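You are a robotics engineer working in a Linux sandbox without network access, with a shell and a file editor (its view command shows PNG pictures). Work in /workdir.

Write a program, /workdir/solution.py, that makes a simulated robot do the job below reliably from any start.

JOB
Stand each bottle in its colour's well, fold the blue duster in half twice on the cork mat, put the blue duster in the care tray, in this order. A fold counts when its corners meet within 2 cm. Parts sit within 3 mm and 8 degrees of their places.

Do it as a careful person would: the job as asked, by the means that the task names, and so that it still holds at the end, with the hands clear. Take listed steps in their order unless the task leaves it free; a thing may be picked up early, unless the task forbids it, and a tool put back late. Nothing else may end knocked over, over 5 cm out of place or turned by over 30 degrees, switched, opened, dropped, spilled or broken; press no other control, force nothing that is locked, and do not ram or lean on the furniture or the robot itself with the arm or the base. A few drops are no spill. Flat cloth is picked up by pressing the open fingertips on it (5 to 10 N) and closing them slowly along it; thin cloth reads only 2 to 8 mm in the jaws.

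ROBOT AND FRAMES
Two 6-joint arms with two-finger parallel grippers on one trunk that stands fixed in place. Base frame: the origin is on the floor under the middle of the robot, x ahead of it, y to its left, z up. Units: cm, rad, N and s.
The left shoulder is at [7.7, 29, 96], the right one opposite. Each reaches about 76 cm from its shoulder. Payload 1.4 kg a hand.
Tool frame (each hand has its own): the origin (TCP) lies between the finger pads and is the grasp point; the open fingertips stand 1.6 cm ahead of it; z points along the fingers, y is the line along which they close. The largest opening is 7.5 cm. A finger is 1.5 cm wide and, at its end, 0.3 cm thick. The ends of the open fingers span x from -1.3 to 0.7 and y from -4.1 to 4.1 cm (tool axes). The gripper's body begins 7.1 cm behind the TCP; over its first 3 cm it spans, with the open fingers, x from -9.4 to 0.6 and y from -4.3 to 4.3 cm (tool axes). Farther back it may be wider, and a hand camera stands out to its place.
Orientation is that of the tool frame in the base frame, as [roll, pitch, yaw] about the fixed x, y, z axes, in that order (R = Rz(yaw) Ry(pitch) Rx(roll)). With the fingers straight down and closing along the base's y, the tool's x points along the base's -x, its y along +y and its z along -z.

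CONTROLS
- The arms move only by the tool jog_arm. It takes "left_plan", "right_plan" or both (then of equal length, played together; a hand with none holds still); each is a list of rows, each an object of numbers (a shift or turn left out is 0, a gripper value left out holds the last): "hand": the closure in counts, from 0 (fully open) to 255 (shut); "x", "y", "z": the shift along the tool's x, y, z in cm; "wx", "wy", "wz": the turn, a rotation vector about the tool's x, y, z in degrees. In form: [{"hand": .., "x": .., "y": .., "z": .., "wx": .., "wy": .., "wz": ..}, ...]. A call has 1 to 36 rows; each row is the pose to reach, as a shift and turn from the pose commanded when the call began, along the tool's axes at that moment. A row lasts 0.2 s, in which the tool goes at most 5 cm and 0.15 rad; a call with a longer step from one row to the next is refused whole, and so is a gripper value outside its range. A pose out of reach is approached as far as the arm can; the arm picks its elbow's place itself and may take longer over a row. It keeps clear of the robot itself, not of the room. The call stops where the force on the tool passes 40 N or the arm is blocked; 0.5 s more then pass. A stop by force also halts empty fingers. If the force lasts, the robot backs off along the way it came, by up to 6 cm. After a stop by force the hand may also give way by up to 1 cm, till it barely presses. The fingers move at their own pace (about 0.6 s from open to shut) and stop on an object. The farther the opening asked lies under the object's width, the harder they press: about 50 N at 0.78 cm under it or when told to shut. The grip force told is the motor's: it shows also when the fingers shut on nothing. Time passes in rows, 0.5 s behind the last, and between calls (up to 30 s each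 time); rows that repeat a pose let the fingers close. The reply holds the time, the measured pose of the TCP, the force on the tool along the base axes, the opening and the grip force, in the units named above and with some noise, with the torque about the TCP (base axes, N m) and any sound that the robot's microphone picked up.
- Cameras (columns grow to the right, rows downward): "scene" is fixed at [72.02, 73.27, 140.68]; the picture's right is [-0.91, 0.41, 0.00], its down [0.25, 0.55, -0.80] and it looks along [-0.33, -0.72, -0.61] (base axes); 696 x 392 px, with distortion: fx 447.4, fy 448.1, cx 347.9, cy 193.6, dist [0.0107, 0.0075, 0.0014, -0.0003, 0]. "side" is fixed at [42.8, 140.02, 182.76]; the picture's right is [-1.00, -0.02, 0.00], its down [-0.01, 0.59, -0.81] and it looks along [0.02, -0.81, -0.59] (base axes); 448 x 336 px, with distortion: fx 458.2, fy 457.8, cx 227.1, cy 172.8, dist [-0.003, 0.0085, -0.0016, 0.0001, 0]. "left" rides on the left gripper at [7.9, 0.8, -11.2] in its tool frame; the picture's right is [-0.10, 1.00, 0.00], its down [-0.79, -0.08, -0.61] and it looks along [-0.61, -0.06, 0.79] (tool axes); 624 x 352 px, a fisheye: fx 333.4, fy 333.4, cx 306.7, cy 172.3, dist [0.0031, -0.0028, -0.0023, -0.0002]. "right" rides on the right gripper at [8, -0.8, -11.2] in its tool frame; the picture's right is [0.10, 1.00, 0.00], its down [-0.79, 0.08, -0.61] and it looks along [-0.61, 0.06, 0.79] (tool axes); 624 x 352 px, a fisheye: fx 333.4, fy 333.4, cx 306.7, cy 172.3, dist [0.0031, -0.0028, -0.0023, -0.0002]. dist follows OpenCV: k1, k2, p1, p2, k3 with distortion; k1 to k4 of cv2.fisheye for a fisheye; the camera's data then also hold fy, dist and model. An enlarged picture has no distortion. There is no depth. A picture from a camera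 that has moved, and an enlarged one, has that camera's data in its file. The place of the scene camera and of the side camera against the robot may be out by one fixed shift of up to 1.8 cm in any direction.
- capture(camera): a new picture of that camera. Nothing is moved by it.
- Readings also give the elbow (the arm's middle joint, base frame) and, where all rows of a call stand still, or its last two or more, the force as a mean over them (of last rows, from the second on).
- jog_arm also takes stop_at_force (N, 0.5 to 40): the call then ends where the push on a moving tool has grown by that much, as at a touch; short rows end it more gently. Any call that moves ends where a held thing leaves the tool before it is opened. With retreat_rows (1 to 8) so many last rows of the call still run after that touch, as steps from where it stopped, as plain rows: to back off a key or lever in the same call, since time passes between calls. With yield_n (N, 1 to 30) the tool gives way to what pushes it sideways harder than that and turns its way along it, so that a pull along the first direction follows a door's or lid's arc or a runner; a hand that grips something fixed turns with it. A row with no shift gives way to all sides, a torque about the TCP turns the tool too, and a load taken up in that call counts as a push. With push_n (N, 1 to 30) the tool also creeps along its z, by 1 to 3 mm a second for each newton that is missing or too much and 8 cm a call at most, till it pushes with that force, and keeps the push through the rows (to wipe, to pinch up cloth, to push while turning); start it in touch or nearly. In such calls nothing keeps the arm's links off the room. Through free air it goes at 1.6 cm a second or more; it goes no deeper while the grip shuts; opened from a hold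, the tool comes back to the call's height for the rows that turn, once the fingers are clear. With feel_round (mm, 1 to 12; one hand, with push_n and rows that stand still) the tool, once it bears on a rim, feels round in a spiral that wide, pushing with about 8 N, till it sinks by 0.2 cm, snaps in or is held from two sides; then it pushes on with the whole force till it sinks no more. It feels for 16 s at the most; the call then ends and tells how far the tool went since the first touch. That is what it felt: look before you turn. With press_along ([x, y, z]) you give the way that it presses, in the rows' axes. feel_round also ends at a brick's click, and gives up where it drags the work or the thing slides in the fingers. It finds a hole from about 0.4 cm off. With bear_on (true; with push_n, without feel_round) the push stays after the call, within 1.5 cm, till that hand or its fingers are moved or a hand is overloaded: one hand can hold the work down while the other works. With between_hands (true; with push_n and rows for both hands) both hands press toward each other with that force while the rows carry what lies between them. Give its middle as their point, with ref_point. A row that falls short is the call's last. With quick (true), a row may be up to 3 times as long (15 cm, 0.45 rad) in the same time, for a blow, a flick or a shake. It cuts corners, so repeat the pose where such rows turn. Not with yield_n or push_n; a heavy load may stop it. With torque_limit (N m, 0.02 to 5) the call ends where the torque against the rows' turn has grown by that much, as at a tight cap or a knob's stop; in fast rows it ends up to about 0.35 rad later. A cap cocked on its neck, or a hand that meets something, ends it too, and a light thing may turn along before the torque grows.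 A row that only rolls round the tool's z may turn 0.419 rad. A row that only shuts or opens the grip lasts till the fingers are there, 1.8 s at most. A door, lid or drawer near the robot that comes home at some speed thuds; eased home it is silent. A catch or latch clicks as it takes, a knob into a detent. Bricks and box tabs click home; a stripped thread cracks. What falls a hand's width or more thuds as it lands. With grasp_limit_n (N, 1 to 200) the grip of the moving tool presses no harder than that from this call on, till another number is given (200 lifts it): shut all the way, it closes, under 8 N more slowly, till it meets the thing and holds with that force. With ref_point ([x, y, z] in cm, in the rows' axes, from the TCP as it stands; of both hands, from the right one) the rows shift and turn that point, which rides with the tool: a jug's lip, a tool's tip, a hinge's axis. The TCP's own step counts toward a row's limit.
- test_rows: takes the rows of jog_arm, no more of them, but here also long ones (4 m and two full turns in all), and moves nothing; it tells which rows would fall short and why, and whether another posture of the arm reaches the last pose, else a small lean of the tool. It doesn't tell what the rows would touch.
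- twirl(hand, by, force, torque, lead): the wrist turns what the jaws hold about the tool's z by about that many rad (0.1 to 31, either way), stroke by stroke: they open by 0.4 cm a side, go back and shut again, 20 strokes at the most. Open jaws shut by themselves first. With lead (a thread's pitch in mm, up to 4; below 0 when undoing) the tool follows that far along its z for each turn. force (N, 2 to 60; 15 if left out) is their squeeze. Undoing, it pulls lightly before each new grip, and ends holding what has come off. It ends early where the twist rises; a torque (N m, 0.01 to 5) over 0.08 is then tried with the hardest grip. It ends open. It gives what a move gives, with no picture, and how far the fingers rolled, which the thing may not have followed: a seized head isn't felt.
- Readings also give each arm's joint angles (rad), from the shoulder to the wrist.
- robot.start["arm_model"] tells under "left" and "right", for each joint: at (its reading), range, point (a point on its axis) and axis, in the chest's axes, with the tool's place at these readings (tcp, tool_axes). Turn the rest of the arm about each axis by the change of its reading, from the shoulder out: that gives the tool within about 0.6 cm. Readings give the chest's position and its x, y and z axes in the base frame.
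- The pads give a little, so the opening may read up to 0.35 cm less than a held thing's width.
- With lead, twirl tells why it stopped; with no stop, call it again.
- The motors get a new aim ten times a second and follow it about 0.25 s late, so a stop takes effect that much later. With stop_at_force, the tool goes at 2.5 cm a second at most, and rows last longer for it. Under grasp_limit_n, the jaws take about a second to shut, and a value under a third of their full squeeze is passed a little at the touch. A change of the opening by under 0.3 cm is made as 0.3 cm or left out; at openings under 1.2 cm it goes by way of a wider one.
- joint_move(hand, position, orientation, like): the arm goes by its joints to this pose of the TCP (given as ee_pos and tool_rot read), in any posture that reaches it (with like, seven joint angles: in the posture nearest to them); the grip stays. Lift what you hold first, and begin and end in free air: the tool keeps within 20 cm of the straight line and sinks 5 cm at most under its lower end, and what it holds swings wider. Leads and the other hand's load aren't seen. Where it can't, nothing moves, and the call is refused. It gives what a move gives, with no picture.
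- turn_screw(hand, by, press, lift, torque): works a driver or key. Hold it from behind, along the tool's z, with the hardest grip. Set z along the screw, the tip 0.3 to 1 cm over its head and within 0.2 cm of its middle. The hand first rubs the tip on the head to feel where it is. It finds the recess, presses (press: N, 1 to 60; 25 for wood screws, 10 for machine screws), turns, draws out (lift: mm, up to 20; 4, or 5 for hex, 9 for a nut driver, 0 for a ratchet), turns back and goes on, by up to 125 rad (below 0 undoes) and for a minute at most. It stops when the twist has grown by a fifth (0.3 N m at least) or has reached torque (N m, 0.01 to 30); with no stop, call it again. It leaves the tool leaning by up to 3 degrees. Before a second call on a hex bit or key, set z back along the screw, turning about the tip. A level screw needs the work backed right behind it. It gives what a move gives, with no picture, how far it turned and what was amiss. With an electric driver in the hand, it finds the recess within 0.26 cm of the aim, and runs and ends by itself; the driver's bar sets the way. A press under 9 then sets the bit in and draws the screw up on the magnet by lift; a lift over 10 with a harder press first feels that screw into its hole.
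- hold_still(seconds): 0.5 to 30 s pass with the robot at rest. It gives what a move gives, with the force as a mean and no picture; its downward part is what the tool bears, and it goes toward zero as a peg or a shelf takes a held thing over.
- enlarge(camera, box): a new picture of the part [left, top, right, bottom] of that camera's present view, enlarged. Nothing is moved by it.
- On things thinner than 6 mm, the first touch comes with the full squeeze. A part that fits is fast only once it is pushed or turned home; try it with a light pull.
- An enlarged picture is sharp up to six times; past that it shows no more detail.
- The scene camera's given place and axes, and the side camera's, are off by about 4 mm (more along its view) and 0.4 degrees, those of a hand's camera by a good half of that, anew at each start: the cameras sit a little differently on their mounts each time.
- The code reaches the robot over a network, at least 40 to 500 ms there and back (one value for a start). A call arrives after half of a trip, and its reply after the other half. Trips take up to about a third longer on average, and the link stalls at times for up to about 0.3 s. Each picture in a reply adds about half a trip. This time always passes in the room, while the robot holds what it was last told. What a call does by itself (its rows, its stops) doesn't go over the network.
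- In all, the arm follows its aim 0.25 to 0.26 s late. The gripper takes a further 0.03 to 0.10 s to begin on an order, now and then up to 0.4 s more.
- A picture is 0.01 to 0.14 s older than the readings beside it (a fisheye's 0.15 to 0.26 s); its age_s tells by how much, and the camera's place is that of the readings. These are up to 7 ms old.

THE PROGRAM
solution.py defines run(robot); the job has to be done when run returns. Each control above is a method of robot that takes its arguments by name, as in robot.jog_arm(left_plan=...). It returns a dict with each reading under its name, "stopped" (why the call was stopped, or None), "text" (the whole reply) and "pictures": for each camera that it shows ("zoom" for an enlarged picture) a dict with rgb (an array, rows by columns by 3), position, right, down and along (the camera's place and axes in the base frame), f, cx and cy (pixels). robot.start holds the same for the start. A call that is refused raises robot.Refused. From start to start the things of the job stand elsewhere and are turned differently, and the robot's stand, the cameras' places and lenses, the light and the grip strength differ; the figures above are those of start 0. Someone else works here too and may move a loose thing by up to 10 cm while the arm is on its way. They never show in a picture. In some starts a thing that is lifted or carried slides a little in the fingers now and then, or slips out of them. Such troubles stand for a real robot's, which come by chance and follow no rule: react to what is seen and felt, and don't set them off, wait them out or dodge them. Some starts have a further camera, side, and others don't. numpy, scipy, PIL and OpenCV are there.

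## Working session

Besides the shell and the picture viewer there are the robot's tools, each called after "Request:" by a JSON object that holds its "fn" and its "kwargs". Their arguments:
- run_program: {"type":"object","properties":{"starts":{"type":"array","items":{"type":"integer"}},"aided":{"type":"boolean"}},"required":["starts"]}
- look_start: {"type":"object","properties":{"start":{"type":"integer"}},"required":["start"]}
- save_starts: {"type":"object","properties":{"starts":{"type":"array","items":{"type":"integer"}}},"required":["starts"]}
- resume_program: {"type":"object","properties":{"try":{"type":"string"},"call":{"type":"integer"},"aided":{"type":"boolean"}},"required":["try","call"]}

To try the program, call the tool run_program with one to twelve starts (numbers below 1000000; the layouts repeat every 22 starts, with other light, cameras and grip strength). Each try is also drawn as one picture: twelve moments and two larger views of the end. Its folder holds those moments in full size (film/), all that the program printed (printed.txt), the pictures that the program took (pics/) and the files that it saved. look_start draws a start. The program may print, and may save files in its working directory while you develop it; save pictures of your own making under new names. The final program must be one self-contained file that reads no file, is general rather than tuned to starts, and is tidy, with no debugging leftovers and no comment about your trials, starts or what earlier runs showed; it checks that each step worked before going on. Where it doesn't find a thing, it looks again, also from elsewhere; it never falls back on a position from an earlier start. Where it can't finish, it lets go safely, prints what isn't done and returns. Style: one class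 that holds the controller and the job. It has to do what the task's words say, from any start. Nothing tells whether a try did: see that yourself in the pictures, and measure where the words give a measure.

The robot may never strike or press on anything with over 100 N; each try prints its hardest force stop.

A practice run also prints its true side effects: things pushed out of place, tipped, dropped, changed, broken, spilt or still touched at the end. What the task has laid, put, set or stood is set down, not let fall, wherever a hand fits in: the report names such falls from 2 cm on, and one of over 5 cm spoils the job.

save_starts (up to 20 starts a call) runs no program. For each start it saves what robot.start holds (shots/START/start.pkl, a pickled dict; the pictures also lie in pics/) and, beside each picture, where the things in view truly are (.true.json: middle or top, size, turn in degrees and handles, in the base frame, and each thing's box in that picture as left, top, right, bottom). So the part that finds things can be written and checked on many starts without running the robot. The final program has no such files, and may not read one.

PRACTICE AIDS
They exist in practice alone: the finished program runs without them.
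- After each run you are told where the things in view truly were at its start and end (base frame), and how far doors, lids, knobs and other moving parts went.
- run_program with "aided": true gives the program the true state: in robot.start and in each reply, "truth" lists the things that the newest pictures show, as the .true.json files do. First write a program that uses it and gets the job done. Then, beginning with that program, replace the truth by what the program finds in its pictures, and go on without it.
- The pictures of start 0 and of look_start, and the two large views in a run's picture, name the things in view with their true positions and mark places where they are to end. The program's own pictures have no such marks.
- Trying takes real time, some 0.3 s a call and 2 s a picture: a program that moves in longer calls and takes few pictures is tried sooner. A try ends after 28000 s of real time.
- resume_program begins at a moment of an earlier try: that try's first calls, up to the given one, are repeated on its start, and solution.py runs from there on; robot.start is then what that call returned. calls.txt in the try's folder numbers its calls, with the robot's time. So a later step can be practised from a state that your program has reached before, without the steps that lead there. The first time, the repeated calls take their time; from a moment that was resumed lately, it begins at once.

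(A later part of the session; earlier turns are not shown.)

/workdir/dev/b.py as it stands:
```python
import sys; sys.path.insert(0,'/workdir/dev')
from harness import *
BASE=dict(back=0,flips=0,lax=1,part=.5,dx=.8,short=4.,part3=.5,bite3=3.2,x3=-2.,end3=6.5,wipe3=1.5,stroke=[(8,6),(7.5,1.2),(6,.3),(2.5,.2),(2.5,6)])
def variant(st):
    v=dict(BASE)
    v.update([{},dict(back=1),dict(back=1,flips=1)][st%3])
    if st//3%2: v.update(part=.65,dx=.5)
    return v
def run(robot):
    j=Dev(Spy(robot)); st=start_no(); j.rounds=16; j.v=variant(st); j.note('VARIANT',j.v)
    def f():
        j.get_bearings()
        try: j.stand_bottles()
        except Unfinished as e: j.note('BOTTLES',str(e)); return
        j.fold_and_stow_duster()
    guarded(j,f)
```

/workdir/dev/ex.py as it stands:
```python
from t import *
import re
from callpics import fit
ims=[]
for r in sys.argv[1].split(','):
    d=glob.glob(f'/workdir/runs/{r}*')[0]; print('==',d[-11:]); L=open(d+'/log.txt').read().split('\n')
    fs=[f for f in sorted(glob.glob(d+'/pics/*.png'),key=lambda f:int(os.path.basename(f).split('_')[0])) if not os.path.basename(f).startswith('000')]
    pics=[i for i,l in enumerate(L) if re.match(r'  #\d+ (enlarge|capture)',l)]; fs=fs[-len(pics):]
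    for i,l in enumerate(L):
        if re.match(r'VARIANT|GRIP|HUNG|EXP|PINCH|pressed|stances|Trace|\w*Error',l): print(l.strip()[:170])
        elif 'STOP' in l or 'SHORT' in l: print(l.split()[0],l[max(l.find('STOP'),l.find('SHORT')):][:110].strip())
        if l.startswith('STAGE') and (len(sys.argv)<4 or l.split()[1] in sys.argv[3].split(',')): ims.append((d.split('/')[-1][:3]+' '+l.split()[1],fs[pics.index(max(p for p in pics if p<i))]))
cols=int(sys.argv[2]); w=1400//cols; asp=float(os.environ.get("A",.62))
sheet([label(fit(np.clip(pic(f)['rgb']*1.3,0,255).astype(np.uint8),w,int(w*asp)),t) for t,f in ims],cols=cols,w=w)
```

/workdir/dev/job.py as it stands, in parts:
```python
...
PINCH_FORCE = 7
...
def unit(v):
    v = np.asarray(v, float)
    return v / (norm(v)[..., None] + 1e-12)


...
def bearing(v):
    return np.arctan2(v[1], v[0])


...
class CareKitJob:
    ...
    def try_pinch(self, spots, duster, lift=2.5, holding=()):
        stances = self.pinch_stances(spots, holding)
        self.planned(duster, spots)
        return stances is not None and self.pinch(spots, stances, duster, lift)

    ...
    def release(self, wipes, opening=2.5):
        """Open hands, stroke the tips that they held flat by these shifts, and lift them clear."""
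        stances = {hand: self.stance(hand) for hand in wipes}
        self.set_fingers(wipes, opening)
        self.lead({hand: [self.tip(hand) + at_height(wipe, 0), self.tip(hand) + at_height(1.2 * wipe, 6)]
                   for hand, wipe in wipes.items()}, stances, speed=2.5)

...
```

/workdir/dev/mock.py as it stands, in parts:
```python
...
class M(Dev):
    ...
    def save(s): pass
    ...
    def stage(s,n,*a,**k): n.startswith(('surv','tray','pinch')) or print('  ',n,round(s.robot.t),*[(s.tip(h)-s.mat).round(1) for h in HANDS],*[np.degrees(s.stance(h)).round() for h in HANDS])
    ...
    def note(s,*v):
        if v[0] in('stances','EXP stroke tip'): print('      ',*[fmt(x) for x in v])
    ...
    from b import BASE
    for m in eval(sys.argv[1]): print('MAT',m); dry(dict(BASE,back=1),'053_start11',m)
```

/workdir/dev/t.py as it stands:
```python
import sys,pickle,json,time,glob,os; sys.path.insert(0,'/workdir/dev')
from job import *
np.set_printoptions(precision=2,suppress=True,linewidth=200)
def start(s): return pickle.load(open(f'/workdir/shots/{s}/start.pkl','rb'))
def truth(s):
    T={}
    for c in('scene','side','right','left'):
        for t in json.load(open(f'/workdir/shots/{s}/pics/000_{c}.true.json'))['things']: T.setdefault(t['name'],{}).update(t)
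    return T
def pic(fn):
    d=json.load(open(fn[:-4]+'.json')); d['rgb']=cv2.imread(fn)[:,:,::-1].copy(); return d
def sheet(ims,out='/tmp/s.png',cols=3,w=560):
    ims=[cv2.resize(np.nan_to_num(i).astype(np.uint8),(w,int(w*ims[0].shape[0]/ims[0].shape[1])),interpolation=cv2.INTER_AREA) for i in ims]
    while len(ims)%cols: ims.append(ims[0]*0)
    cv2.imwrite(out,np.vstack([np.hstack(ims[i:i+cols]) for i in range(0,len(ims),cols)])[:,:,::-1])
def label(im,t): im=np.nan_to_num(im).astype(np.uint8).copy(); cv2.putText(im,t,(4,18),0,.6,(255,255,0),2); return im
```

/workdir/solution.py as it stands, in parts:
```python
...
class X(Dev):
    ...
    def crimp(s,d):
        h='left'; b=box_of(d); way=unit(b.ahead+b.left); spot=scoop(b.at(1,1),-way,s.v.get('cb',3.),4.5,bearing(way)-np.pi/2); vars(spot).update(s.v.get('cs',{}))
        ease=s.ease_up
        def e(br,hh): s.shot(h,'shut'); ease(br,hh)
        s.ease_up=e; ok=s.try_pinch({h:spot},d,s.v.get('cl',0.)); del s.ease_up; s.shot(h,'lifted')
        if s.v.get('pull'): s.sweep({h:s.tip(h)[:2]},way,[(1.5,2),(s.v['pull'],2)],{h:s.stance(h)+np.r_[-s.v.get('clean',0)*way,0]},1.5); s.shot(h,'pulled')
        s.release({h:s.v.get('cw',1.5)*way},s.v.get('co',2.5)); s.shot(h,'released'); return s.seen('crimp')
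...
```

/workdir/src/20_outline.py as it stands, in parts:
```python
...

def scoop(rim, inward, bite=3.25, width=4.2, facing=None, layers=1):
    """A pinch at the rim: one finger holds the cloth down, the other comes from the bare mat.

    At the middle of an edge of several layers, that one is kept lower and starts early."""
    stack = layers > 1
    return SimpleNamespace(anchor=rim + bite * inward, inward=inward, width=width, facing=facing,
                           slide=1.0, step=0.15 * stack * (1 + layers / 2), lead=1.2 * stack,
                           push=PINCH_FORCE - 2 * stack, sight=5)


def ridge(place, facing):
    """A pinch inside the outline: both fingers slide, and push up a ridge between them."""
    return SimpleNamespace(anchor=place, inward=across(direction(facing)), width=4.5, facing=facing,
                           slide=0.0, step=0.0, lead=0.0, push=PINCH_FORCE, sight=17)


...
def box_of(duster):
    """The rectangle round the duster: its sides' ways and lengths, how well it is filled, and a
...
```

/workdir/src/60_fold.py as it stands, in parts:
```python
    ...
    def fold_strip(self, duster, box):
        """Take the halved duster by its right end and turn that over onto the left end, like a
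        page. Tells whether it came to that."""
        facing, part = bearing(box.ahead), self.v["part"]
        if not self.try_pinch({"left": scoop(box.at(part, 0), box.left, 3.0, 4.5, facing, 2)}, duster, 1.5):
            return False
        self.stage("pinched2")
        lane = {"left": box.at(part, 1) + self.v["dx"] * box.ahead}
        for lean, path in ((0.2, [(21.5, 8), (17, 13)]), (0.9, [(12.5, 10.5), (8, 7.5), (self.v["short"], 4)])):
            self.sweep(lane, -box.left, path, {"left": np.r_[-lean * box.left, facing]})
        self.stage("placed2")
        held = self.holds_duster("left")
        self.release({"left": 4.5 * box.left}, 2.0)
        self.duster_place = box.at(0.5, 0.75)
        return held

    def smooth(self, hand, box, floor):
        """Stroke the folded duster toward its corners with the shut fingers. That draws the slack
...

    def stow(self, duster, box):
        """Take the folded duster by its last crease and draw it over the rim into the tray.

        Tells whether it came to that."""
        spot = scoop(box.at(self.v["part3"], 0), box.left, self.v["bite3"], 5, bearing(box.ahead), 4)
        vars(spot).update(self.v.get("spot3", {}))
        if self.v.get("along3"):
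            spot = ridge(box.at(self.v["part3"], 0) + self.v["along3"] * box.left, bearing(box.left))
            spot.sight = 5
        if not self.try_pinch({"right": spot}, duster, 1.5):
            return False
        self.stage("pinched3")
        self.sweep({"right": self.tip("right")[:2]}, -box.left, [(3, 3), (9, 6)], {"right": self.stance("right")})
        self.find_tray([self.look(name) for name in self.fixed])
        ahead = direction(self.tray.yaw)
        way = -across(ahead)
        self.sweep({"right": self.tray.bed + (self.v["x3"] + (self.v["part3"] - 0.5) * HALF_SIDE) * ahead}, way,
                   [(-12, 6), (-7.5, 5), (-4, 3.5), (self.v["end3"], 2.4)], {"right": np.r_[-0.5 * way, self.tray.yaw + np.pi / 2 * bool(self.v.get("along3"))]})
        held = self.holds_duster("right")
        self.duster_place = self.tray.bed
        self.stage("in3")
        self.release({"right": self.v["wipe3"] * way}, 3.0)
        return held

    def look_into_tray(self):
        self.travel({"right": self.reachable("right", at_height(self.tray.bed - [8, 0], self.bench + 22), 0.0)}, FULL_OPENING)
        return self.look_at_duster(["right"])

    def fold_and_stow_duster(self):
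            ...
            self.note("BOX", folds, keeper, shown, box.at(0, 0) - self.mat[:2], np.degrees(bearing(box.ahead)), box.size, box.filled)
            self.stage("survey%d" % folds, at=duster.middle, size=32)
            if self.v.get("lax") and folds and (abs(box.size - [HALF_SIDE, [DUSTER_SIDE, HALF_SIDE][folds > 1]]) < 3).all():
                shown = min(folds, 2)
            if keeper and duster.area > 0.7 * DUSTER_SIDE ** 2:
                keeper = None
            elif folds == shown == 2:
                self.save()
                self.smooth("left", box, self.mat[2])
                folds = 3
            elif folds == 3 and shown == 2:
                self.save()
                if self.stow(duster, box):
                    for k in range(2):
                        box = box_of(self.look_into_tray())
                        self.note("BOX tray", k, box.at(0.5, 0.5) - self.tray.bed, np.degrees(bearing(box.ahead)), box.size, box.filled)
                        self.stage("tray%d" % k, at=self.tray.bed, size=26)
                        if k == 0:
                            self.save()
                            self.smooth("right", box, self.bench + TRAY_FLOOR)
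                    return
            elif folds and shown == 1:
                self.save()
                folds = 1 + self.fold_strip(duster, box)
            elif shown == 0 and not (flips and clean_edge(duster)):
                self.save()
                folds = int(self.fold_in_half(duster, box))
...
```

```bash
cd /workdir/dev; A=.57 python3 ex.py 080,081 3; grep -h seen ../runs/08[01]*/log.txt
```

```text
== 080_start11
EXP crimp {cs: {step: 0.30, push: 6}}
EXP begin ((-4.90, 9.80, 0.20), (-5.00, 9.60, 0.10), (-6.60, 8.50, 2.10), (-6.70, 10.40, 1.40)) d [0.2 1.9 1.9 1.9 1.9 2.1] 3D [2.  2.9]
stances {left: [  0.  -0. -45.]} 0.00 -45.00
pressed left [0.85 0.57 0.41]
EXP shut ((-5.80, 8.90, 0.20), (-4.90, 9.70, 0.10), (-6.80, 9.40, 0.30), (-6.90, 9.80, 1.20)) d [0.4 1.1 1.2 1.4 1.9 2. ] 3D [1.1 2.3]
EXP   tip [-6.08  8.44  0.41] 0.15
PINCH True left w0.15
EXP lifted ((-4.70, 10.20, 0.50), (-4.90, 9.70, 0.10), (-7.40, 9.20, 0.50), (-7.50, 9.60, 1.40)) d [0.4 0.5 2.5 2.6 2.9 2.9] 3D [1. 3.]
EXP   tip [-6.8   8.36  0.71] 0.15
EXP released ((-4.50, 10.20, 0.40), (-4.80, 9.80, 0.10), (-6.40, 9.70, 1.00), (-6.40, 10.60, 1.30)) d [0.5 0.9 1.6 1.8 1.9 2. ] 3D [0.9 2.2]
EXP   tip [-5.81  9.3   6.55] 2.44
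EXP box [-12.01   2.8 ] 0.00 [14.8 15.2] 1.00 2
EXP crimp ((-4.50, 10.20, 0.40), (-4.80, 9.80, 0.10), (-6.40, 9.70, 1.00), (-6.40, 10.60, 1.30)) d [0.5 0.9 1.6 1.8 1.9 2. ] 3D [0.9 2.2]
== 081_start11
EXP crimp {cs: {step: 0.30, push: 6}, cl: 1, pull: 3, clean: 0.70, cw: 3}
EXP begin ((-4.90, 9.80, 0.20), (-5.00, 9.60, 0.10), (-6.60, 8.50, 2.10), (-6.70, 10.40, 1.40)) d [0.2 1.9 1.9 1.9 1.9 2.1] 3D [2.  2.9]
stances {left: [  0.  -0. -45.]} 0.00 -45.00
pressed left [0.85 0.62 0.42]
EXP shut ((-5.80, 8.90, 0.20), (-4.90, 9.70, 0.10), (-6.80, 9.50, 0.30), (-6.70, 9.60, 1.40)) d [0.1 1.1 1.2 1.2 1.8 1.9] 3D [1.2 2.2]
EXP   tip [-6.07  8.49  0.42] 0.18
PINCH True left w0.18
EXP lifted ((-6.50, 8.70, 1.10), (-4.90, 9.80, 0.10), (-7.80, 9.30, 1.00), (-7.60, 9.50, 2.20)) d [0.3 1.4 1.4 1.9 2.7 2.9] 3D [1.4 3.4]
EXP   tip [-6.98  8.47  1.41] 0.18
EXP pulled ((-4.80, 10.00, 0.70), (-4.80, 9.80, 0.10), (-5.60, 10.80, 1.80), (-5.40, 11.70, 2.50)) d [0.2 0.9 1.1 1.3 1.8 2. ] 3D [1.2 3.1]
EXP   tip [-4.65 10.34  2.34] 0.18
EXP released ((-4.80, 10.00, 0.30), (-4.80, 9.80, 0.10), (-5.40, 10.80, 1.00), (-4.90, 11.80, 1.30)) d [0.2 1.  1.1 1.2 1.8 2. ] 3D [1.2 2.3]
EXP   tip [-2.46 12.8   7.95] 2.48
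EXP box [-11.88   3.76] -1.01 [14.75 15.72] 1.00 2
EXP crimp ((-4.80, 10.00, 0.30), (-4.80, 9.80, 0.10), (-5.40, 10.80, 1.00), (-4.90, 11.80, 1.30)) d [0.2 1.  1.1 1.2 1.8 2. ] 3D [1.2 2.3]
seen left [0.2 0.2] 0.05 0.15 0.00
seen left [0.2 0.2] 0.05 0.15 0.00
```

View /tmp/s.png

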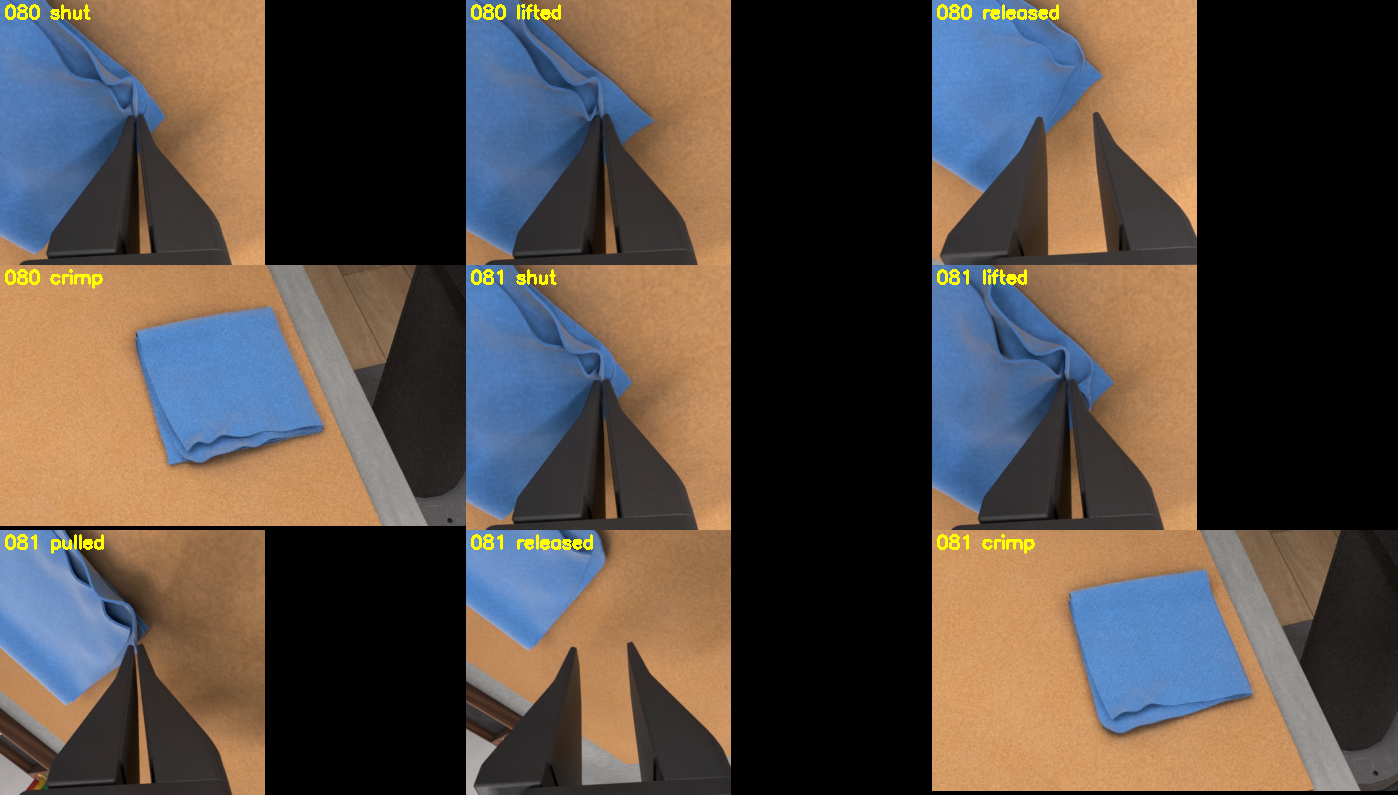

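```bash
cd /workdir; python3 - <<'E'
p='src/60_fold.py'; s=open(p).read()
s=s.replace('''        spot = scoop(box.at(self.v["part3"], 0), box.left, self.v["bite3"], 5, bearing(box.ahead), 4)
        vars(spot).update(self.v.get("spot3", {}))
        if self.v.get("along3"):
            spot = ridge(box.at(self.v["part3"], 0) + self.v["along3"] * box.left, bearing(box.left))
            spot.sight = 5
''','''        spot = scoop(box.at(self.v["part3"], 0), box.left, self.v["bite3"], 3.6, bearing(box.ahead), step=0.3)
''')
s=s.replace(''' + np.pi / 2 * bool(self.v.get("along3"))''','')
s=s.replace('''scoop(box.at(part, 0), box.left, 3.0, 4.5, facing, 2)''','''scoop(box.at(part, 0), box.left, self.v["bite2"], 4.5, facing, step=0.3, lead=1.2)''')
s=s.replace('''    def stow(self''','''    def crimp(self, hand, duster, box):
        way = unit(box.ahead + box.left)
        if self.try_pinch({hand: scoop(box.at(1, 1), -way, 3.0, 4.5, bearing(way) - np.pi / 2, step=0.3)}, duster, 0.0):
            self.stage("crimping")
            self.release({hand: 1.5 * way})

    def stow(self''')
s=s.replace('''                self.smooth("left", box, self.mat[2])
''','''                self.crimp("left", duster, box) if self.v["crimp"] else self.smooth("left", box, self.mat[2])
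''')
a=s.index('                    for k in range(2):'); b=s.index('                    return\n',a)
s=s[:a]+'''                    box = box_of(self.look_into_tray())
                    self.note("BOX tray", box.at(0.5, 0.5) - self.tray.bed, np.degrees(bearing(box.ahead)), box.size, box.filled)
                    self.stage("tray", at=self.tray.bed, size=26)
                    self.save()
'''+s[b:]
open(p,'w').write(s)
p='src/20_outline.py'; s=open(p).read()
a=s.index('def scoop('); b=s.index('def ridge')
s=s[:a]+'''def scoop(rim, inward, bite=3.25, width=4.2, facing=None, step=0.0, lead=0.0):
    """A pinch at the rim: one finger holds the cloth down, the other comes from the bare mat.

    For several layers that one is kept lower by `step`, and it may start early by `lead`."""
    return SimpleNamespace(anchor=rim + bite * inward, inward=inward, width=width, facing=facing, slide=1.0,
                           step=step, lead=lead, push=PINCH_FORCE - (step > 0) - (lead > 0), sight=5)


'''+s[b:]
open(p,'w').write(s)
p='dev/b.py'; s=open(p).read()
a=s.index('BASE='); b=s.index('def run')
s=s[:a]+'''BASE=dict(back=0,flips=0,lax=1,part=.5,dx=.8,bite2=3.,short=4.,crimp=0,part3=.5,bite3=1.3,x3=0.,end3=6.,wipe3=1.5,stroke=[(8,6),(7.5,1.2),(6,.3),(2.5,.2),(2.5,6)])
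ORDER=[44,45,46,47,48,49,50,51,52,54,59,65]
def variant(st):
    v=dict(BASE); i=ORDER.index(st)
    v.update([{},dict(back=1),dict(back=1,flips=1)][i%3])
    v.update([{},dict(part=.65,dx=.5),dict(bite2=2.2,short=3.4),dict(part=.65,dx=.5,bite2=2.2,short=3.4)][i//3])
    v.update(crimp=i%2)
    return v
'''+s[b:].replace('rounds=16','rounds=14')
open(p,'w').write(s)
p='dev/mock.py'; s=open(p).read()
s=s.replace("dict(BASE,back=1)","dict(BASE,back=1,crimp=1)")
open(p,'w').write(s)
E
sh dev/build.sh; cp dev/b.py solution.py; cd dev; python3 mock.py "[(58,22.5),(48,7.5)]" 2>&1 | cut -c1-170
```

```text
MAT (58, 22.5)
       stances {left: [ 0.  0. 45.], right: [  0.   0. -45.]} 0.00 44.77 -45.00
   drawn 34 [-18.1   8.2   2.5] [-18.1 -18.    2.5] [40. -0. 60.] [ 40.  -0. -60.]
       stances {left: [  0.   0. -90.], right: [ 3. 32. 86.]} 0.01 -90.00 90.00
   hung1 60 [-2.6  7.7 17.5] [ -2.6 -17.5  17.5] [ 11.  -0. -90.] [29. 14. 93.]
       stances {left: [0. 0. 0.]} 0.00 0.00
   placed2 86 [-11.6   5.7   4. ] [-30.3 -50.3  21.1] [  0. -52.  -0.] [0. 0. 6.]
       stances {left: [  0.   0. -45.]} 0.00 -45.00
   crimping 109 [-7.2  7.5  1.5] [-30.3 -50.3  21.1] [ -6.  -5. -45.] [0. 0. 6.]
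       stances {right: [44. 14. 17.]} 0.11 0.00
   in3 134 [-31.    4.7  27.4] [ -8.4 -49.5   2.4] [10. -1. -8.] [-1. 29.  2.]
sim 139 cpu 3.3
MAT (48, 7.5)
       stances {left: [ 0.  0. 45.], right: [  0.   0. -45.]} 0.00 44.77 -45.00
   drawn 34 [-12.5   8.2   2.5] [-12.5 -18.    2.5] [40. -0. 60.] [ 40.   0. -60.]
       stances {left: [  0.  -0. -90.], right: [ 0.  0. 90.]} 0.00 -90.00 90.00
   hung1 60 [ 3.   7.7 17.5] [  3.  -17.5  17.5] [ 11.  -0. -90.] [11. -0. 90.]
       stances {left: [20. -0. -1.]} 0.01 0.00
   placed2 87 [-5.9  5.7  4. ] [-20.3 -35.3  21.1] [ -0. -52.   0.] [0. 0. 6.]
       stances {left: [  0.  -0. -45.]} 0.00 -45.00
   crimping 109 [-1.5  7.5  1.5] [-20.3 -35.3  21.1] [ -6.  -5. -45.] [0. 0. 6.]
       stances {right: [ 8.  0. -0.]} 0.00 0.00
   in3 134 [-23.1  11.6  27.4] [ -8.4 -49.5   2.4] [  9.  -5. -30.] [-1. 29.  2.]
sim 140 cpu 2.5
```

Request:
{"fn": "run_program", "kwargs": {"starts": [44,45,46,47,48,49,50,51,52,54,59,65], "aided": true}}

```text
start 44: the program ran to its end; ended at 820 s after 446 calls; force stops 0; side effects: ck cloth is still touched; picture: runs/082_start44/film.png
truly, at the start (base frame, cm): polish bottle middle [60.3, -3.1, 79.4], turned 21.0 degrees; fret oil bottle middle [45.8, -1.0, 79.4], turned -101.0 degrees; cleaner bottle middle [34.6, -4.4, 79.4], turned -170.0 degrees; blue duster middle [57.3, 24.2, 76.6], its own corners [[60.4, 27.3, 74.4], [51.8, 30.9, 74.4], [59.2, 29.2, 75.8], [55.2, 12.4, 74.4]], 18% lying open; cork mat top [53.0, 22.5, 74.3], turned -90.0 degrees; care tray top [44.0, -20.0, 74.6], turned -90.0 degrees; care tray middle [47.0, -20.0, 75.5], turned -90.0 degrees
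truly, at the end (base frame, cm): polish bottle middle [58.6, -12.6, 80.0], turned -24.0 degrees; fret oil bottle middle [58.6, -20.0, 80.0], turned -125.0 degrees; cleaner bottle middle [58.6, -27.5, 80.0], turned 152.0 degrees; blue duster middle [51.4, 18.6, 74.8], its own corners [[38.7, 33.1, 75.3], [59.1, 30.6, 77.0], [56.2, 5.3, 76.7], [39.5, 6.1, 76.1]], 80% lying open; cork mat top [53.0, 22.5, 74.3], turned -90.0 degrees; care tray top [44.0, -20.0, 74.6], turned -90.0 degrees; white plug middle [51.6, 55.0, 74.6], turned 90.0 degrees; care tray middle [47.0, -20.0, 75.5], turned -90.0 degrees; red plug middle [42.0, 54.2, 74.6], turned 90.0 degrees; green plug middle [46.8, 57.6, 74.6], turned 90.0 degrees; yellow plug middle [37.2, 55.2, 74.6], turned 90.0 degrees
")
job.Unfinished: the duster could not be folded and put in the tray

start 45: the program ran to its end; ended at 515 s after 253 calls; force stops 0; side effects: none; picture: runs/082_start45/film.png
truly, at the start (base frame, cm): polish bottle middle [36.6, -9.1, 79.4], turned -17.0 degrees; fret oil bottle middle [50.4, -6.0, 79.4], turned 73.0 degrees; cleaner bottle middle [56.0, -9.0, 79.4], turned -85.0 degrees; blue duster middle [54.5, 13.8, 76.4], its own corners [[59.6, 14.2, 74.4], [54.1, 20.9, 74.5], [54.9, 22.1, 79.4], [47.4, 2.8, 74.4]], 25% lying open; cork mat top [53.0, 17.5, 74.3], turned -90.0 degrees; care tray top [44.0, -25.0, 74.6], turned -90.0 degrees; care tray middle [47.0, -25.0, 75.5], turned -90.0 degrees
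truly, at the end (base frame, cm): polish bottle middle [58.6, -17.6, 80.0], turned -37.0 degrees; fret oil bottle middle [58.6, -25.1, 80.0], turned 107.0 degrees; cleaner bottle middle [58.5, -32.4, 80.0], turned -112.0 degrees; blue duster middle [43.4, -24.6, 75.1], its own corners [[47.6, -15.2, 74.7], [48.8, -18.4, 75.3], [48.6, -16.2, 75.6], [47.2, -18.2, 75.0]], 27% lying open; cork mat top [53.0, 17.5, 74.3], turned -90.0 degrees; care tray top [44.0, -25.0, 74.6], turned -90.0 degrees; care tray middle [47.0, -25.0, 75.5], turned -90.0 degrees; yellow plug middle [37.2, 50.2, 74.6], turned 90.0 degrees; red plug middle [42.0, 49.2, 74.6], turned 90.0 degrees

start 46: the program ran to its end; ended at 491 s after 323 calls; force stops 0; side effects: none; picture: runs/082_start46/film.png
truly, at the start (base frame, cm): polish bottle middle [38.9, -4.4, 79.4], turned -165.0 degrees; fret oil bottle middle [68.2, -3.2, 79.4], turned 66.0 degrees; cleaner bottle middle [50.7, -3.7, 79.4], turned -107.0 degrees; blue duster middle [51.1, 23.3, 76.3], its own corners [[55.8, 24.5, 74.4], [50.4, 32.5, 74.4], [57.0, 26.4, 76.4], [45.1, 11.9, 74.4]], 22% lying open; cork mat top [53.0, 22.5, 74.3], turned -90.0 degrees; care tray top [44.0, -20.0, 74.6], turned -90.0 degrees; care tray middle [47.0, -20.0, 75.5], turned -90.0 degrees
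truly, at the end (base frame, cm): polish bottle middle [58.6, -12.6, 80.0], turned 175.0 degrees; fret oil bottle middle [58.6, -20.0, 80.0], turned 108.0 degrees; cleaner bottle middle [58.6, -27.5, 80.0], turned -135.0 degrees; blue duster middle [42.2, -20.0, 75.1], its own corners [[46.3, -11.7, 74.7], [46.8, -12.6, 74.9], [46.5, -10.1, 75.8], [47.5, -12.0, 74.8]], 28% lying open; cork mat top [53.0, 22.5, 74.3], turned -90.0 degrees; care tray top [44.0, -20.0, 74.6], turned -90.0 degrees; care tray middle [47.0, -20.0, 75.5], turned -90.0 degrees; yellow plug middle [37.2, 55.2, 74.6], turned 90.0 degrees; red plug middle [42.0, 54.2, 74.6], turned 90.0 degrees

start 47: the program ran to its end; ended at 856 s after 431 calls; force stops 0; side effects: ck cloth is still touched; picture: runs/082_start47/film.png
truly, at the start (base frame, cm): polish bottle middle [26.8, -6.0, 79.4], turned -110.0 degrees; fret oil bottle middle [59.5, -8.3, 79.4], turned 10.0 degrees; cleaner bottle middle [36.2, -9.1, 79.4], turned -19.0 degrees; blue duster middle [51.9, 11.7, 76.5], its own corners [[57.0, 14.3, 74.4], [50.8, 20.2, 74.4], [39.7, 10.8, 74.4], [49.4, -0.3, 74.5]], 25% lying open; cork mat top [48.0, 17.5, 74.3], turned -90.0 degrees; care tray top [39.0, -25.0, 74.6], turned -90.0 degrees; care tray middle [42.0, -25.0, 75.5], turned -90.0 degrees; red plug middle [37.0, 49.2, 74.6], turned 90.0 degrees
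truly, at the end (base frame, cm): polish bottle middle [53.6, -17.6, 80.0], turned -143.0 degrees; fret oil bottle middle [53.6, -25.1, 80.0], turned 32.0 degrees; cleaner bottle middle [53.6, -32.4, 80.0], turned -53.0 degrees; blue duster middle [47.1, 12.2, 74.6], its own corners [[33.7, -2.7, 74.8], [60.2, 0.8, 75.4], [58.2, 25.1, 78.7], [32.5, 25.1, 75.1]], 94% lying open; cork mat top [48.0, 17.5, 74.3], turned -90.0 degrees; care tray top [39.0, -25.0, 74.6], turned -90.0 degrees; white plug middle [46.6, 50.0, 74.6], turned 90.0 degrees; care tray middle [42.0, -25.0, 75.5], turned -90.0 degrees; red plug middle [37.0, 49.2, 74.6], turned 90.0 degrees; green plug middle [41.8, 52.6, 74.6], turned 90.0 degrees; yellow plug middle [32.2, 50.2, 74.6], turned 90.0 degrees
")
job.Unfinished: the duster could not be folded and put in the tray

start 48: the program ran to its end; ended at 647 s after 346 calls; force stops 0; side effects: none; picture: runs/082_start48/film.png
truly, at the start (base frame, cm): polish bottle middle [37.4, -1.9, 79.4], turned 148.0 degrees; fret oil bottle middle [57.1, -3.9, 79.4], turned -33.0 degrees; cleaner bottle middle [44.4, -4.2, 79.4], turned -89.0 degrees; blue duster middle [61.3, 23.6, 76.3], its own corners [[66.2, 26.1, 74.7], [57.7, 30.4, 74.4], [67.0, 19.7, 77.0], [62.8, 12.9, 74.4]], 22% lying open; cork mat top [58.0, 22.5, 74.3], turned -90.0 degrees; care tray top [49.0, -20.0, 74.6], turned -90.0 degrees; care tray middle [52.0, -20.0, 75.5], turned -90.0 degrees
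truly, at the end (base frame, cm): polish bottle middle [63.6, -12.6, 80.0], turned 124.0 degrees; fret oil bottle middle [63.6, -20.1, 80.0], turned -15.0 degrees; cleaner bottle middle [63.6, -27.5, 80.0], turned -120.0 degrees; blue duster middle [51.4, 17.8, 74.7], its own corners [[39.4, 31.3, 74.7], [38.5, 5.4, 74.4], [66.0, 3.4, 74.4], [63.9, 31.3, 75.3]], 88% lying open; cork mat top [58.0, 22.5, 74.3], turned -90.0 degrees; care tray top [49.0, -20.0, 74.6], turned -90.0 degrees; red plug middle [47.0, 54.2, 74.6], turned 90.0 degrees; yellow plug middle [42.2, 55.2, 74.6], turned 90.0 degrees; care tray middle [52.0, -20.0, 75.5], turned -90.0 degrees; white plug middle [56.6, 55.0, 74.6], turned 90.0 degrees; green plug middle [51.8, 57.6, 74.6], turned 90.0 degrees
")
job.Unfinished: the duster could not be folded and put in the tray

start 49: the program ran to its end; ended at 560 s after 351 calls; force stops 0; side effects: ck cloth is still touched; picture: runs/082_start49/film.png
truly, at the start (base frame, cm): polish bottle middle [43.8, -18.8, 79.4], turned 171.0 degrees; fret oil bottle middle [65.6, -21.1, 79.4], turned -22.0 degrees; cleaner bottle middle [34.6, -19.6, 79.4], turned -89.0 degrees; blue duster middle [57.9, 6.8, 76.3], its own corners [[62.2, 9.3, 74.4], [54.8, 17.7, 75.1], [61.8, 12.3, 78.0], [55.3, -4.3, 74.6]], 20% lying open; cork mat top [53.0, 7.5, 74.3], turned -90.0 degrees; care tray top [44.0, -35.0, 74.6], turned -90.0 degrees; care tray middle [47.0, -35.0, 75.5], turned -90.0 degrees; red plug middle [42.0, 39.2, 74.6], turned 90.0 degrees
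truly, at the end (base frame, cm): polish bottle middle [58.6, -27.6, 80.0], turned 159.0 degrees; fret oil bottle middle [58.5, -35.1, 80.0], turned -72.0 degrees; cleaner bottle middle [58.6, -42.4, 80.0], turned -123.0 degrees; blue duster middle [49.0, 5.0, 74.7], its own corners [[55.2, -10.4, 74.6], [57.9, 15.3, 77.1], [37.2, 21.2, 74.9], [34.4, -7.5, 74.4]], 83% lying open; cork mat top [53.0, 7.5, 74.3], turned -90.0 degrees; care tray top [44.0, -35.0, 74.6], turned -90.0 degrees; red plug middle [42.0, 39.2, 74.6], turned 90.0 degrees; green plug middle [46.8, 42.6, 74.6], turned 90.0 degrees; yellow plug middle [37.2, 40.2, 74.6], turned 90.0 degrees
")
job.Unfinished: the duster could not be folded and put in the tray

start 50: the program ran to its end; ended at 415 s after 242 calls; force stops 0; side effects: none; picture: runs/082_start50/film.png
truly, at the start (base frame, cm): polish bottle middle [38.0, -14.0, 79.4], turned 101.0 degrees; fret oil bottle middle [56.8, -13.3, 79.4], turned 69.0 degrees; cleaner bottle middle [31.1, -12.1, 79.4], turned -44.0 degrees; blue duster middle [42.4, 9.8, 76.3], its own corners [[46.7, 12.6, 74.4], [38.6, 17.5, 74.4], [48.0, 14.9, 77.4], [41.0, -2.4, 74.5]], 21% lying open; cork mat top [48.0, 12.5, 74.3], turned -90.0 degrees; care tray top [39.0, -30.0, 74.6], turned -90.0 degrees; care tray middle [42.0, -30.0, 75.5], turned -90.0 degrees
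truly, at the end (base frame, cm): polish bottle middle [53.6, -22.6, 80.0], turned 84.0 degrees; fret oil bottle middle [53.6, -30.0, 80.0], turned 108.0 degrees; cleaner bottle middle [53.6, -37.3, 80.0], turned -89.0 degrees; blue duster middle [38.9, -30.0, 75.1], its own corners [[46.4, -24.9, 76.5], [45.8, -23.5, 76.0], [44.2, -22.1, 74.9], [43.5, -24.3, 75.2]], 26% lying open; cork mat top [48.0, 12.5, 74.3], turned -90.0 degrees; care tray top [39.0, -30.0, 74.6], turned -90.0 degrees; care tray middle [42.0, -30.0, 75.5], turned -90.0 degrees; yellow plug middle [32.2, 45.2, 74.6], turned 90.0 degrees; red plug middle [37.0, 44.2, 74.6], turned 90.0 degrees; green plug middle [41.8, 47.6, 74.6], turned 90.0 degrees; white plug middle [46.6, 45.0, 74.6], turned 90.0 degrees

start 51: the program ran to its end; ended at 668 s after 356 calls; force stops 0; side effects: ck cloth is still touched; picture: runs/082_start51/film.png
truly, at the start (base frame, cm): polish bottle middle [58.4, -8.8, 79.4], turned 146.0 degrees; fret oil bottle middle [48.4, -8.1, 79.4], turned -87.0 degrees; cleaner bottle middle [40.6, -8.2, 79.4], turned 144.0 degrees; blue duster middle [44.8, 15.0, 76.7], its own corners [[49.9, 16.2, 74.4], [46.0, 26.1, 75.4], [51.0, 19.2, 79.0], [37.0, 4.3, 74.4]], 23% lying open; cork mat top [48.0, 17.5, 74.3], turned -90.0 degrees; care tray top [39.0, -25.0, 74.6], turned -90.0 degrees; care tray middle [42.0, -25.0, 75.5], turned -90.0 degrees
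truly, at the end (base frame, cm): polish bottle middle [53.6, -17.6, 80.0], turned 138.0 degrees; fret oil bottle middle [53.6, -25.0, 80.0], turned -51.0 degrees; cleaner bottle middle [53.6, -32.4, 80.0], turned 108.0 degrees; blue duster middle [49.8, 15.0, 74.8], its own corners [[58.9, 1.1, 78.0], [35.3, 3.2, 74.4], [38.1, 31.1, 74.4], [57.6, 25.5, 80.0]], 82% lying open; cork mat top [48.0, 17.5, 74.3], turned -90.0 degrees; care tray top [39.0, -25.0, 74.6], turned -90.0 degrees; white plug middle [46.6, 50.0, 74.6], turned 90.0 degrees; red plug middle [37.0, 49.2, 74.6], turned 90.0 degrees; green plug middle [41.8, 52.6, 74.6], turned 90.0 degrees; yellow plug middle [32.2, 50.2, 74.6], turned 90.0 degrees; care tray middle [42.0, -25.0, 75.5], turned -90.0 degrees
")
job.Unfinished: the duster could not be folded and put in the tray

start 52: the program ran to its end; ended at 763 s after 391 calls; force stops 0; side effects: ck cloth is still touched; picture: runs/082_start52/film.png
truly, at the start (base frame, cm): polish bottle middle [38.1, -13.2, 79.4], turned -179.0 degrees; fret oil bottle middle [50.8, -12.9, 79.4], turned -22.0 degrees; cleaner bottle middle [30.2, -11.8, 79.4], turned 33.0 degrees; blue duster middle [52.9, 13.8, 75.9], its own corners [[55.2, 16.8, 74.4], [46.4, 18.3, 74.7], [55.9, 18.8, 75.4], [56.6, 1.1, 74.5]], 22% lying open; cork mat top [53.0, 12.5, 74.3], turned -90.0 degrees; care tray top [44.0, -30.0, 74.6], turned -90.0 degrees; care tray middle [47.0, -30.0, 75.5], turned -90.0 degrees; red plug middle [42.0, 44.2, 74.6], turned 90.0 degrees; yellow plug middle [37.2, 45.2, 74.6], turned 90.0 degrees
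truly, at the end (base frame, cm): polish bottle middle [58.6, -22.7, 80.0], turned 163.0 degrees; fret oil bottle middle [58.6, -30.1, 80.0], turned -81.0 degrees; cleaner bottle middle [58.6, -37.4, 80.0], turned -11.0 degrees; blue duster middle [46.9, 6.7, 74.6], its own corners [[57.9, -6.0, 77.3], [60.4, 19.8, 76.2], [32.6, 20.8, 75.3], [32.8, -7.7, 74.4]], 94% lying open; cork mat top [53.0, 12.5, 74.3], turned -90.0 degrees; care tray top [44.0, -30.0, 74.6], turned -90.0 degrees; care tray middle [47.0, -30.0, 75.5], turned -90.0 degrees; yellow plug middle [37.2, 45.2, 74.6], turned 90.0 degrees; red plug middle [42.0, 44.2, 74.6], turned 90.0 degrees
")
job.Unfinished: the duster could not be folded and put in the tray

start 54: the program ran to its end; ended at 578 s after 357 calls; force stops 0; side effects: none; picture: runs/082_start54/film.png
truly, at the start (base frame, cm): polish bottle middle [32.8, -7.0, 79.4], turned 170.0 degrees; fret oil bottle middle [39.6, -8.7, 79.4], turned 59.0 degrees; cleaner bottle middle [25.4, -8.4, 79.4], turned 154.0 degrees; blue duster middle [47.6, 14.9, 76.4], its own corners [[50.7, 17.2, 74.4], [42.5, 23.2, 74.4], [51.4, 21.6, 76.2], [45.7, 3.2, 74.4]], 20% lying open; cork mat top [43.0, 17.5, 74.3], turned -90.0 degrees; care tray top [34.0, -25.0, 74.6], turned -90.0 degrees; care tray middle [37.0, -25.0, 75.5], turned -90.0 degrees; red plug middle [32.0, 49.2, 74.6], turned 90.0 degrees
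truly, at the end (base frame, cm): polish bottle middle [48.6, -17.6, 80.0], turned 146.0 degrees; fret oil bottle middle [48.6, -24.9, 80.0], turned 91.0 degrees; cleaner bottle middle [48.6, -32.3, 80.0], turned 81.0 degrees; blue duster middle [33.0, -25.6, 75.3], its own corners [[39.1, -29.6, 75.6], [35.7, -18.4, 75.7], [37.1, -15.4, 75.4], [36.2, -17.4, 75.7]], 28% lying open; cork mat top [43.0, 17.5, 74.3], turned -90.0 degrees; care tray top [34.0, -25.0, 74.6], turned -90.0 degrees; care tray middle [37.0, -25.0, 75.5], turned -90.0 degrees; red plug middle [32.0, 49.2, 74.6], turned 90.0 degrees; yellow plug middle [27.2, 50.2, 74.6], turned 90.0 degrees; white plug middle [41.6, 50.0, 74.6], turned 90.0 degrees; green plug middle [36.8, 52.6, 74.6], turned 90.0 degrees

start 59: the program ran to its end; ended at 770 s after 475 calls; force stops 0; side effects: ck cloth is still touched; picture: runs/082_start59/film.png
truly, at the start (base frame, cm): polish bottle middle [47.1, -18.9, 79.4], turned 166.0 degrees; fret oil bottle middle [59.4, -19.2, 79.4], turned 62.0 degrees; cleaner bottle middle [24.8, -18.8, 79.4], turned -129.0 degrees; blue duster middle [46.0, 4.2, 76.0], its own corners [[48.8, 6.9, 74.4], [40.2, 7.9, 74.4], [49.1, 10.4, 79.1], [49.4, -7.8, 74.5]], 22% lying open; cork mat top [48.0, 7.5, 74.3], turned -90.0 degrees; care tray top [39.0, -35.0, 74.6], turned -90.0 degrees; care tray middle [42.0, -35.0, 75.5], turned -90.0 degrees; red plug middle [37.0, 39.2, 74.6], turned 90.0 degrees; yellow plug middle [32.2, 40.2, 74.6], turned 90.0 degrees
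truly, at the end (base frame, cm): polish bottle middle [53.6, -27.7, 80.0], turned 159.0 degrees; fret oil bottle middle [53.6, -35.0, 80.0], turned -25.0 degrees; cleaner bottle middle [53.6, -42.3, 80.0], turned 150.0 degrees; blue duster middle [47.5, 1.7, 74.8], its own corners [[57.1, 16.6, 79.6], [56.6, -9.4, 74.7], [35.4, -15.0, 74.1], [32.4, 13.3, 75.2]], 87% lying open; cork mat top [48.0, 7.5, 74.3], turned -90.0 degrees; care tray top [39.0, -35.0, 74.6], turned -90.0 degrees; white plug middle [46.6, 40.0, 74.6], turned 90.0 degrees; care tray middle [42.0, -35.0, 75.5], turned -90.0 degrees; red plug middle [37.0, 39.2, 74.6], turned 90.0 degrees; green plug middle [41.8, 42.6, 74.6], turned 90.0 degrees; yellow plug middle [32.2, 40.2, 74.6], turned 90.0 degrees
")
job.Unfinished: the duster could not be folded and put in the tray

start 65: the program ran to its end; ended at 693 s after 427 calls; force stops 0; side effects: ck cloth is still touched; picture: runs/082_start65/film.png
truly, at the start (base frame, cm): polish bottle middle [36.7, -16.1, 79.4], turned 9.0 degrees; fret oil bottle middle [56.8, -18.7, 79.4], turned 40.0 degrees; cleaner bottle middle [46.0, -18.0, 79.4], turned 161.0 degrees; blue duster middle [64.0, 3.7, 75.8], its own corners [[68.5, 5.3, 74.4], [62.2, 11.3, 74.4], [55.9, 7.1, 74.4], [61.5, -8.9, 74.4]], 28% lying open; cork mat top [58.0, 7.5, 74.3], turned -90.0 degrees; care tray top [49.0, -35.0, 74.6], turned -90.0 degrees; care tray middle [52.0, -35.0, 75.5], turned -90.0 degrees
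truly, at the end (base frame, cm): polish bottle middle [63.6, -27.6, 80.0], turned -15.0 degrees; fret oil bottle middle [63.6, -35.0, 80.0], turned -16.0 degrees; cleaner bottle middle [63.6, -42.4, 80.0], turned 131.0 degrees; blue duster middle [61.4, 1.4, 75.6], its own corners [[66.5, 10.3, 75.1], [49.9, 3.6, 75.7], [62.8, -14.1, 76.5], [57.9, 9.6, 75.3]], 33% lying open; cork mat top [58.0, 7.5, 74.3], turned -90.0 degrees; care tray middle [52.0, -35.0, 75.5], turned -90.0 degrees; white plug middle [56.6, 40.0, 74.6], turned 90.0 degrees; red plug middle [47.0, 39.2, 74.6], turned 90.0 degrees; green plug middle [51.8, 42.6, 74.6], turned 90.0 degrees; yellow plug middle [42.2, 40.2, 74.6], turned 90.0 degrees
")
job.Unfinished: the duster could not be folded and put in the tray
```

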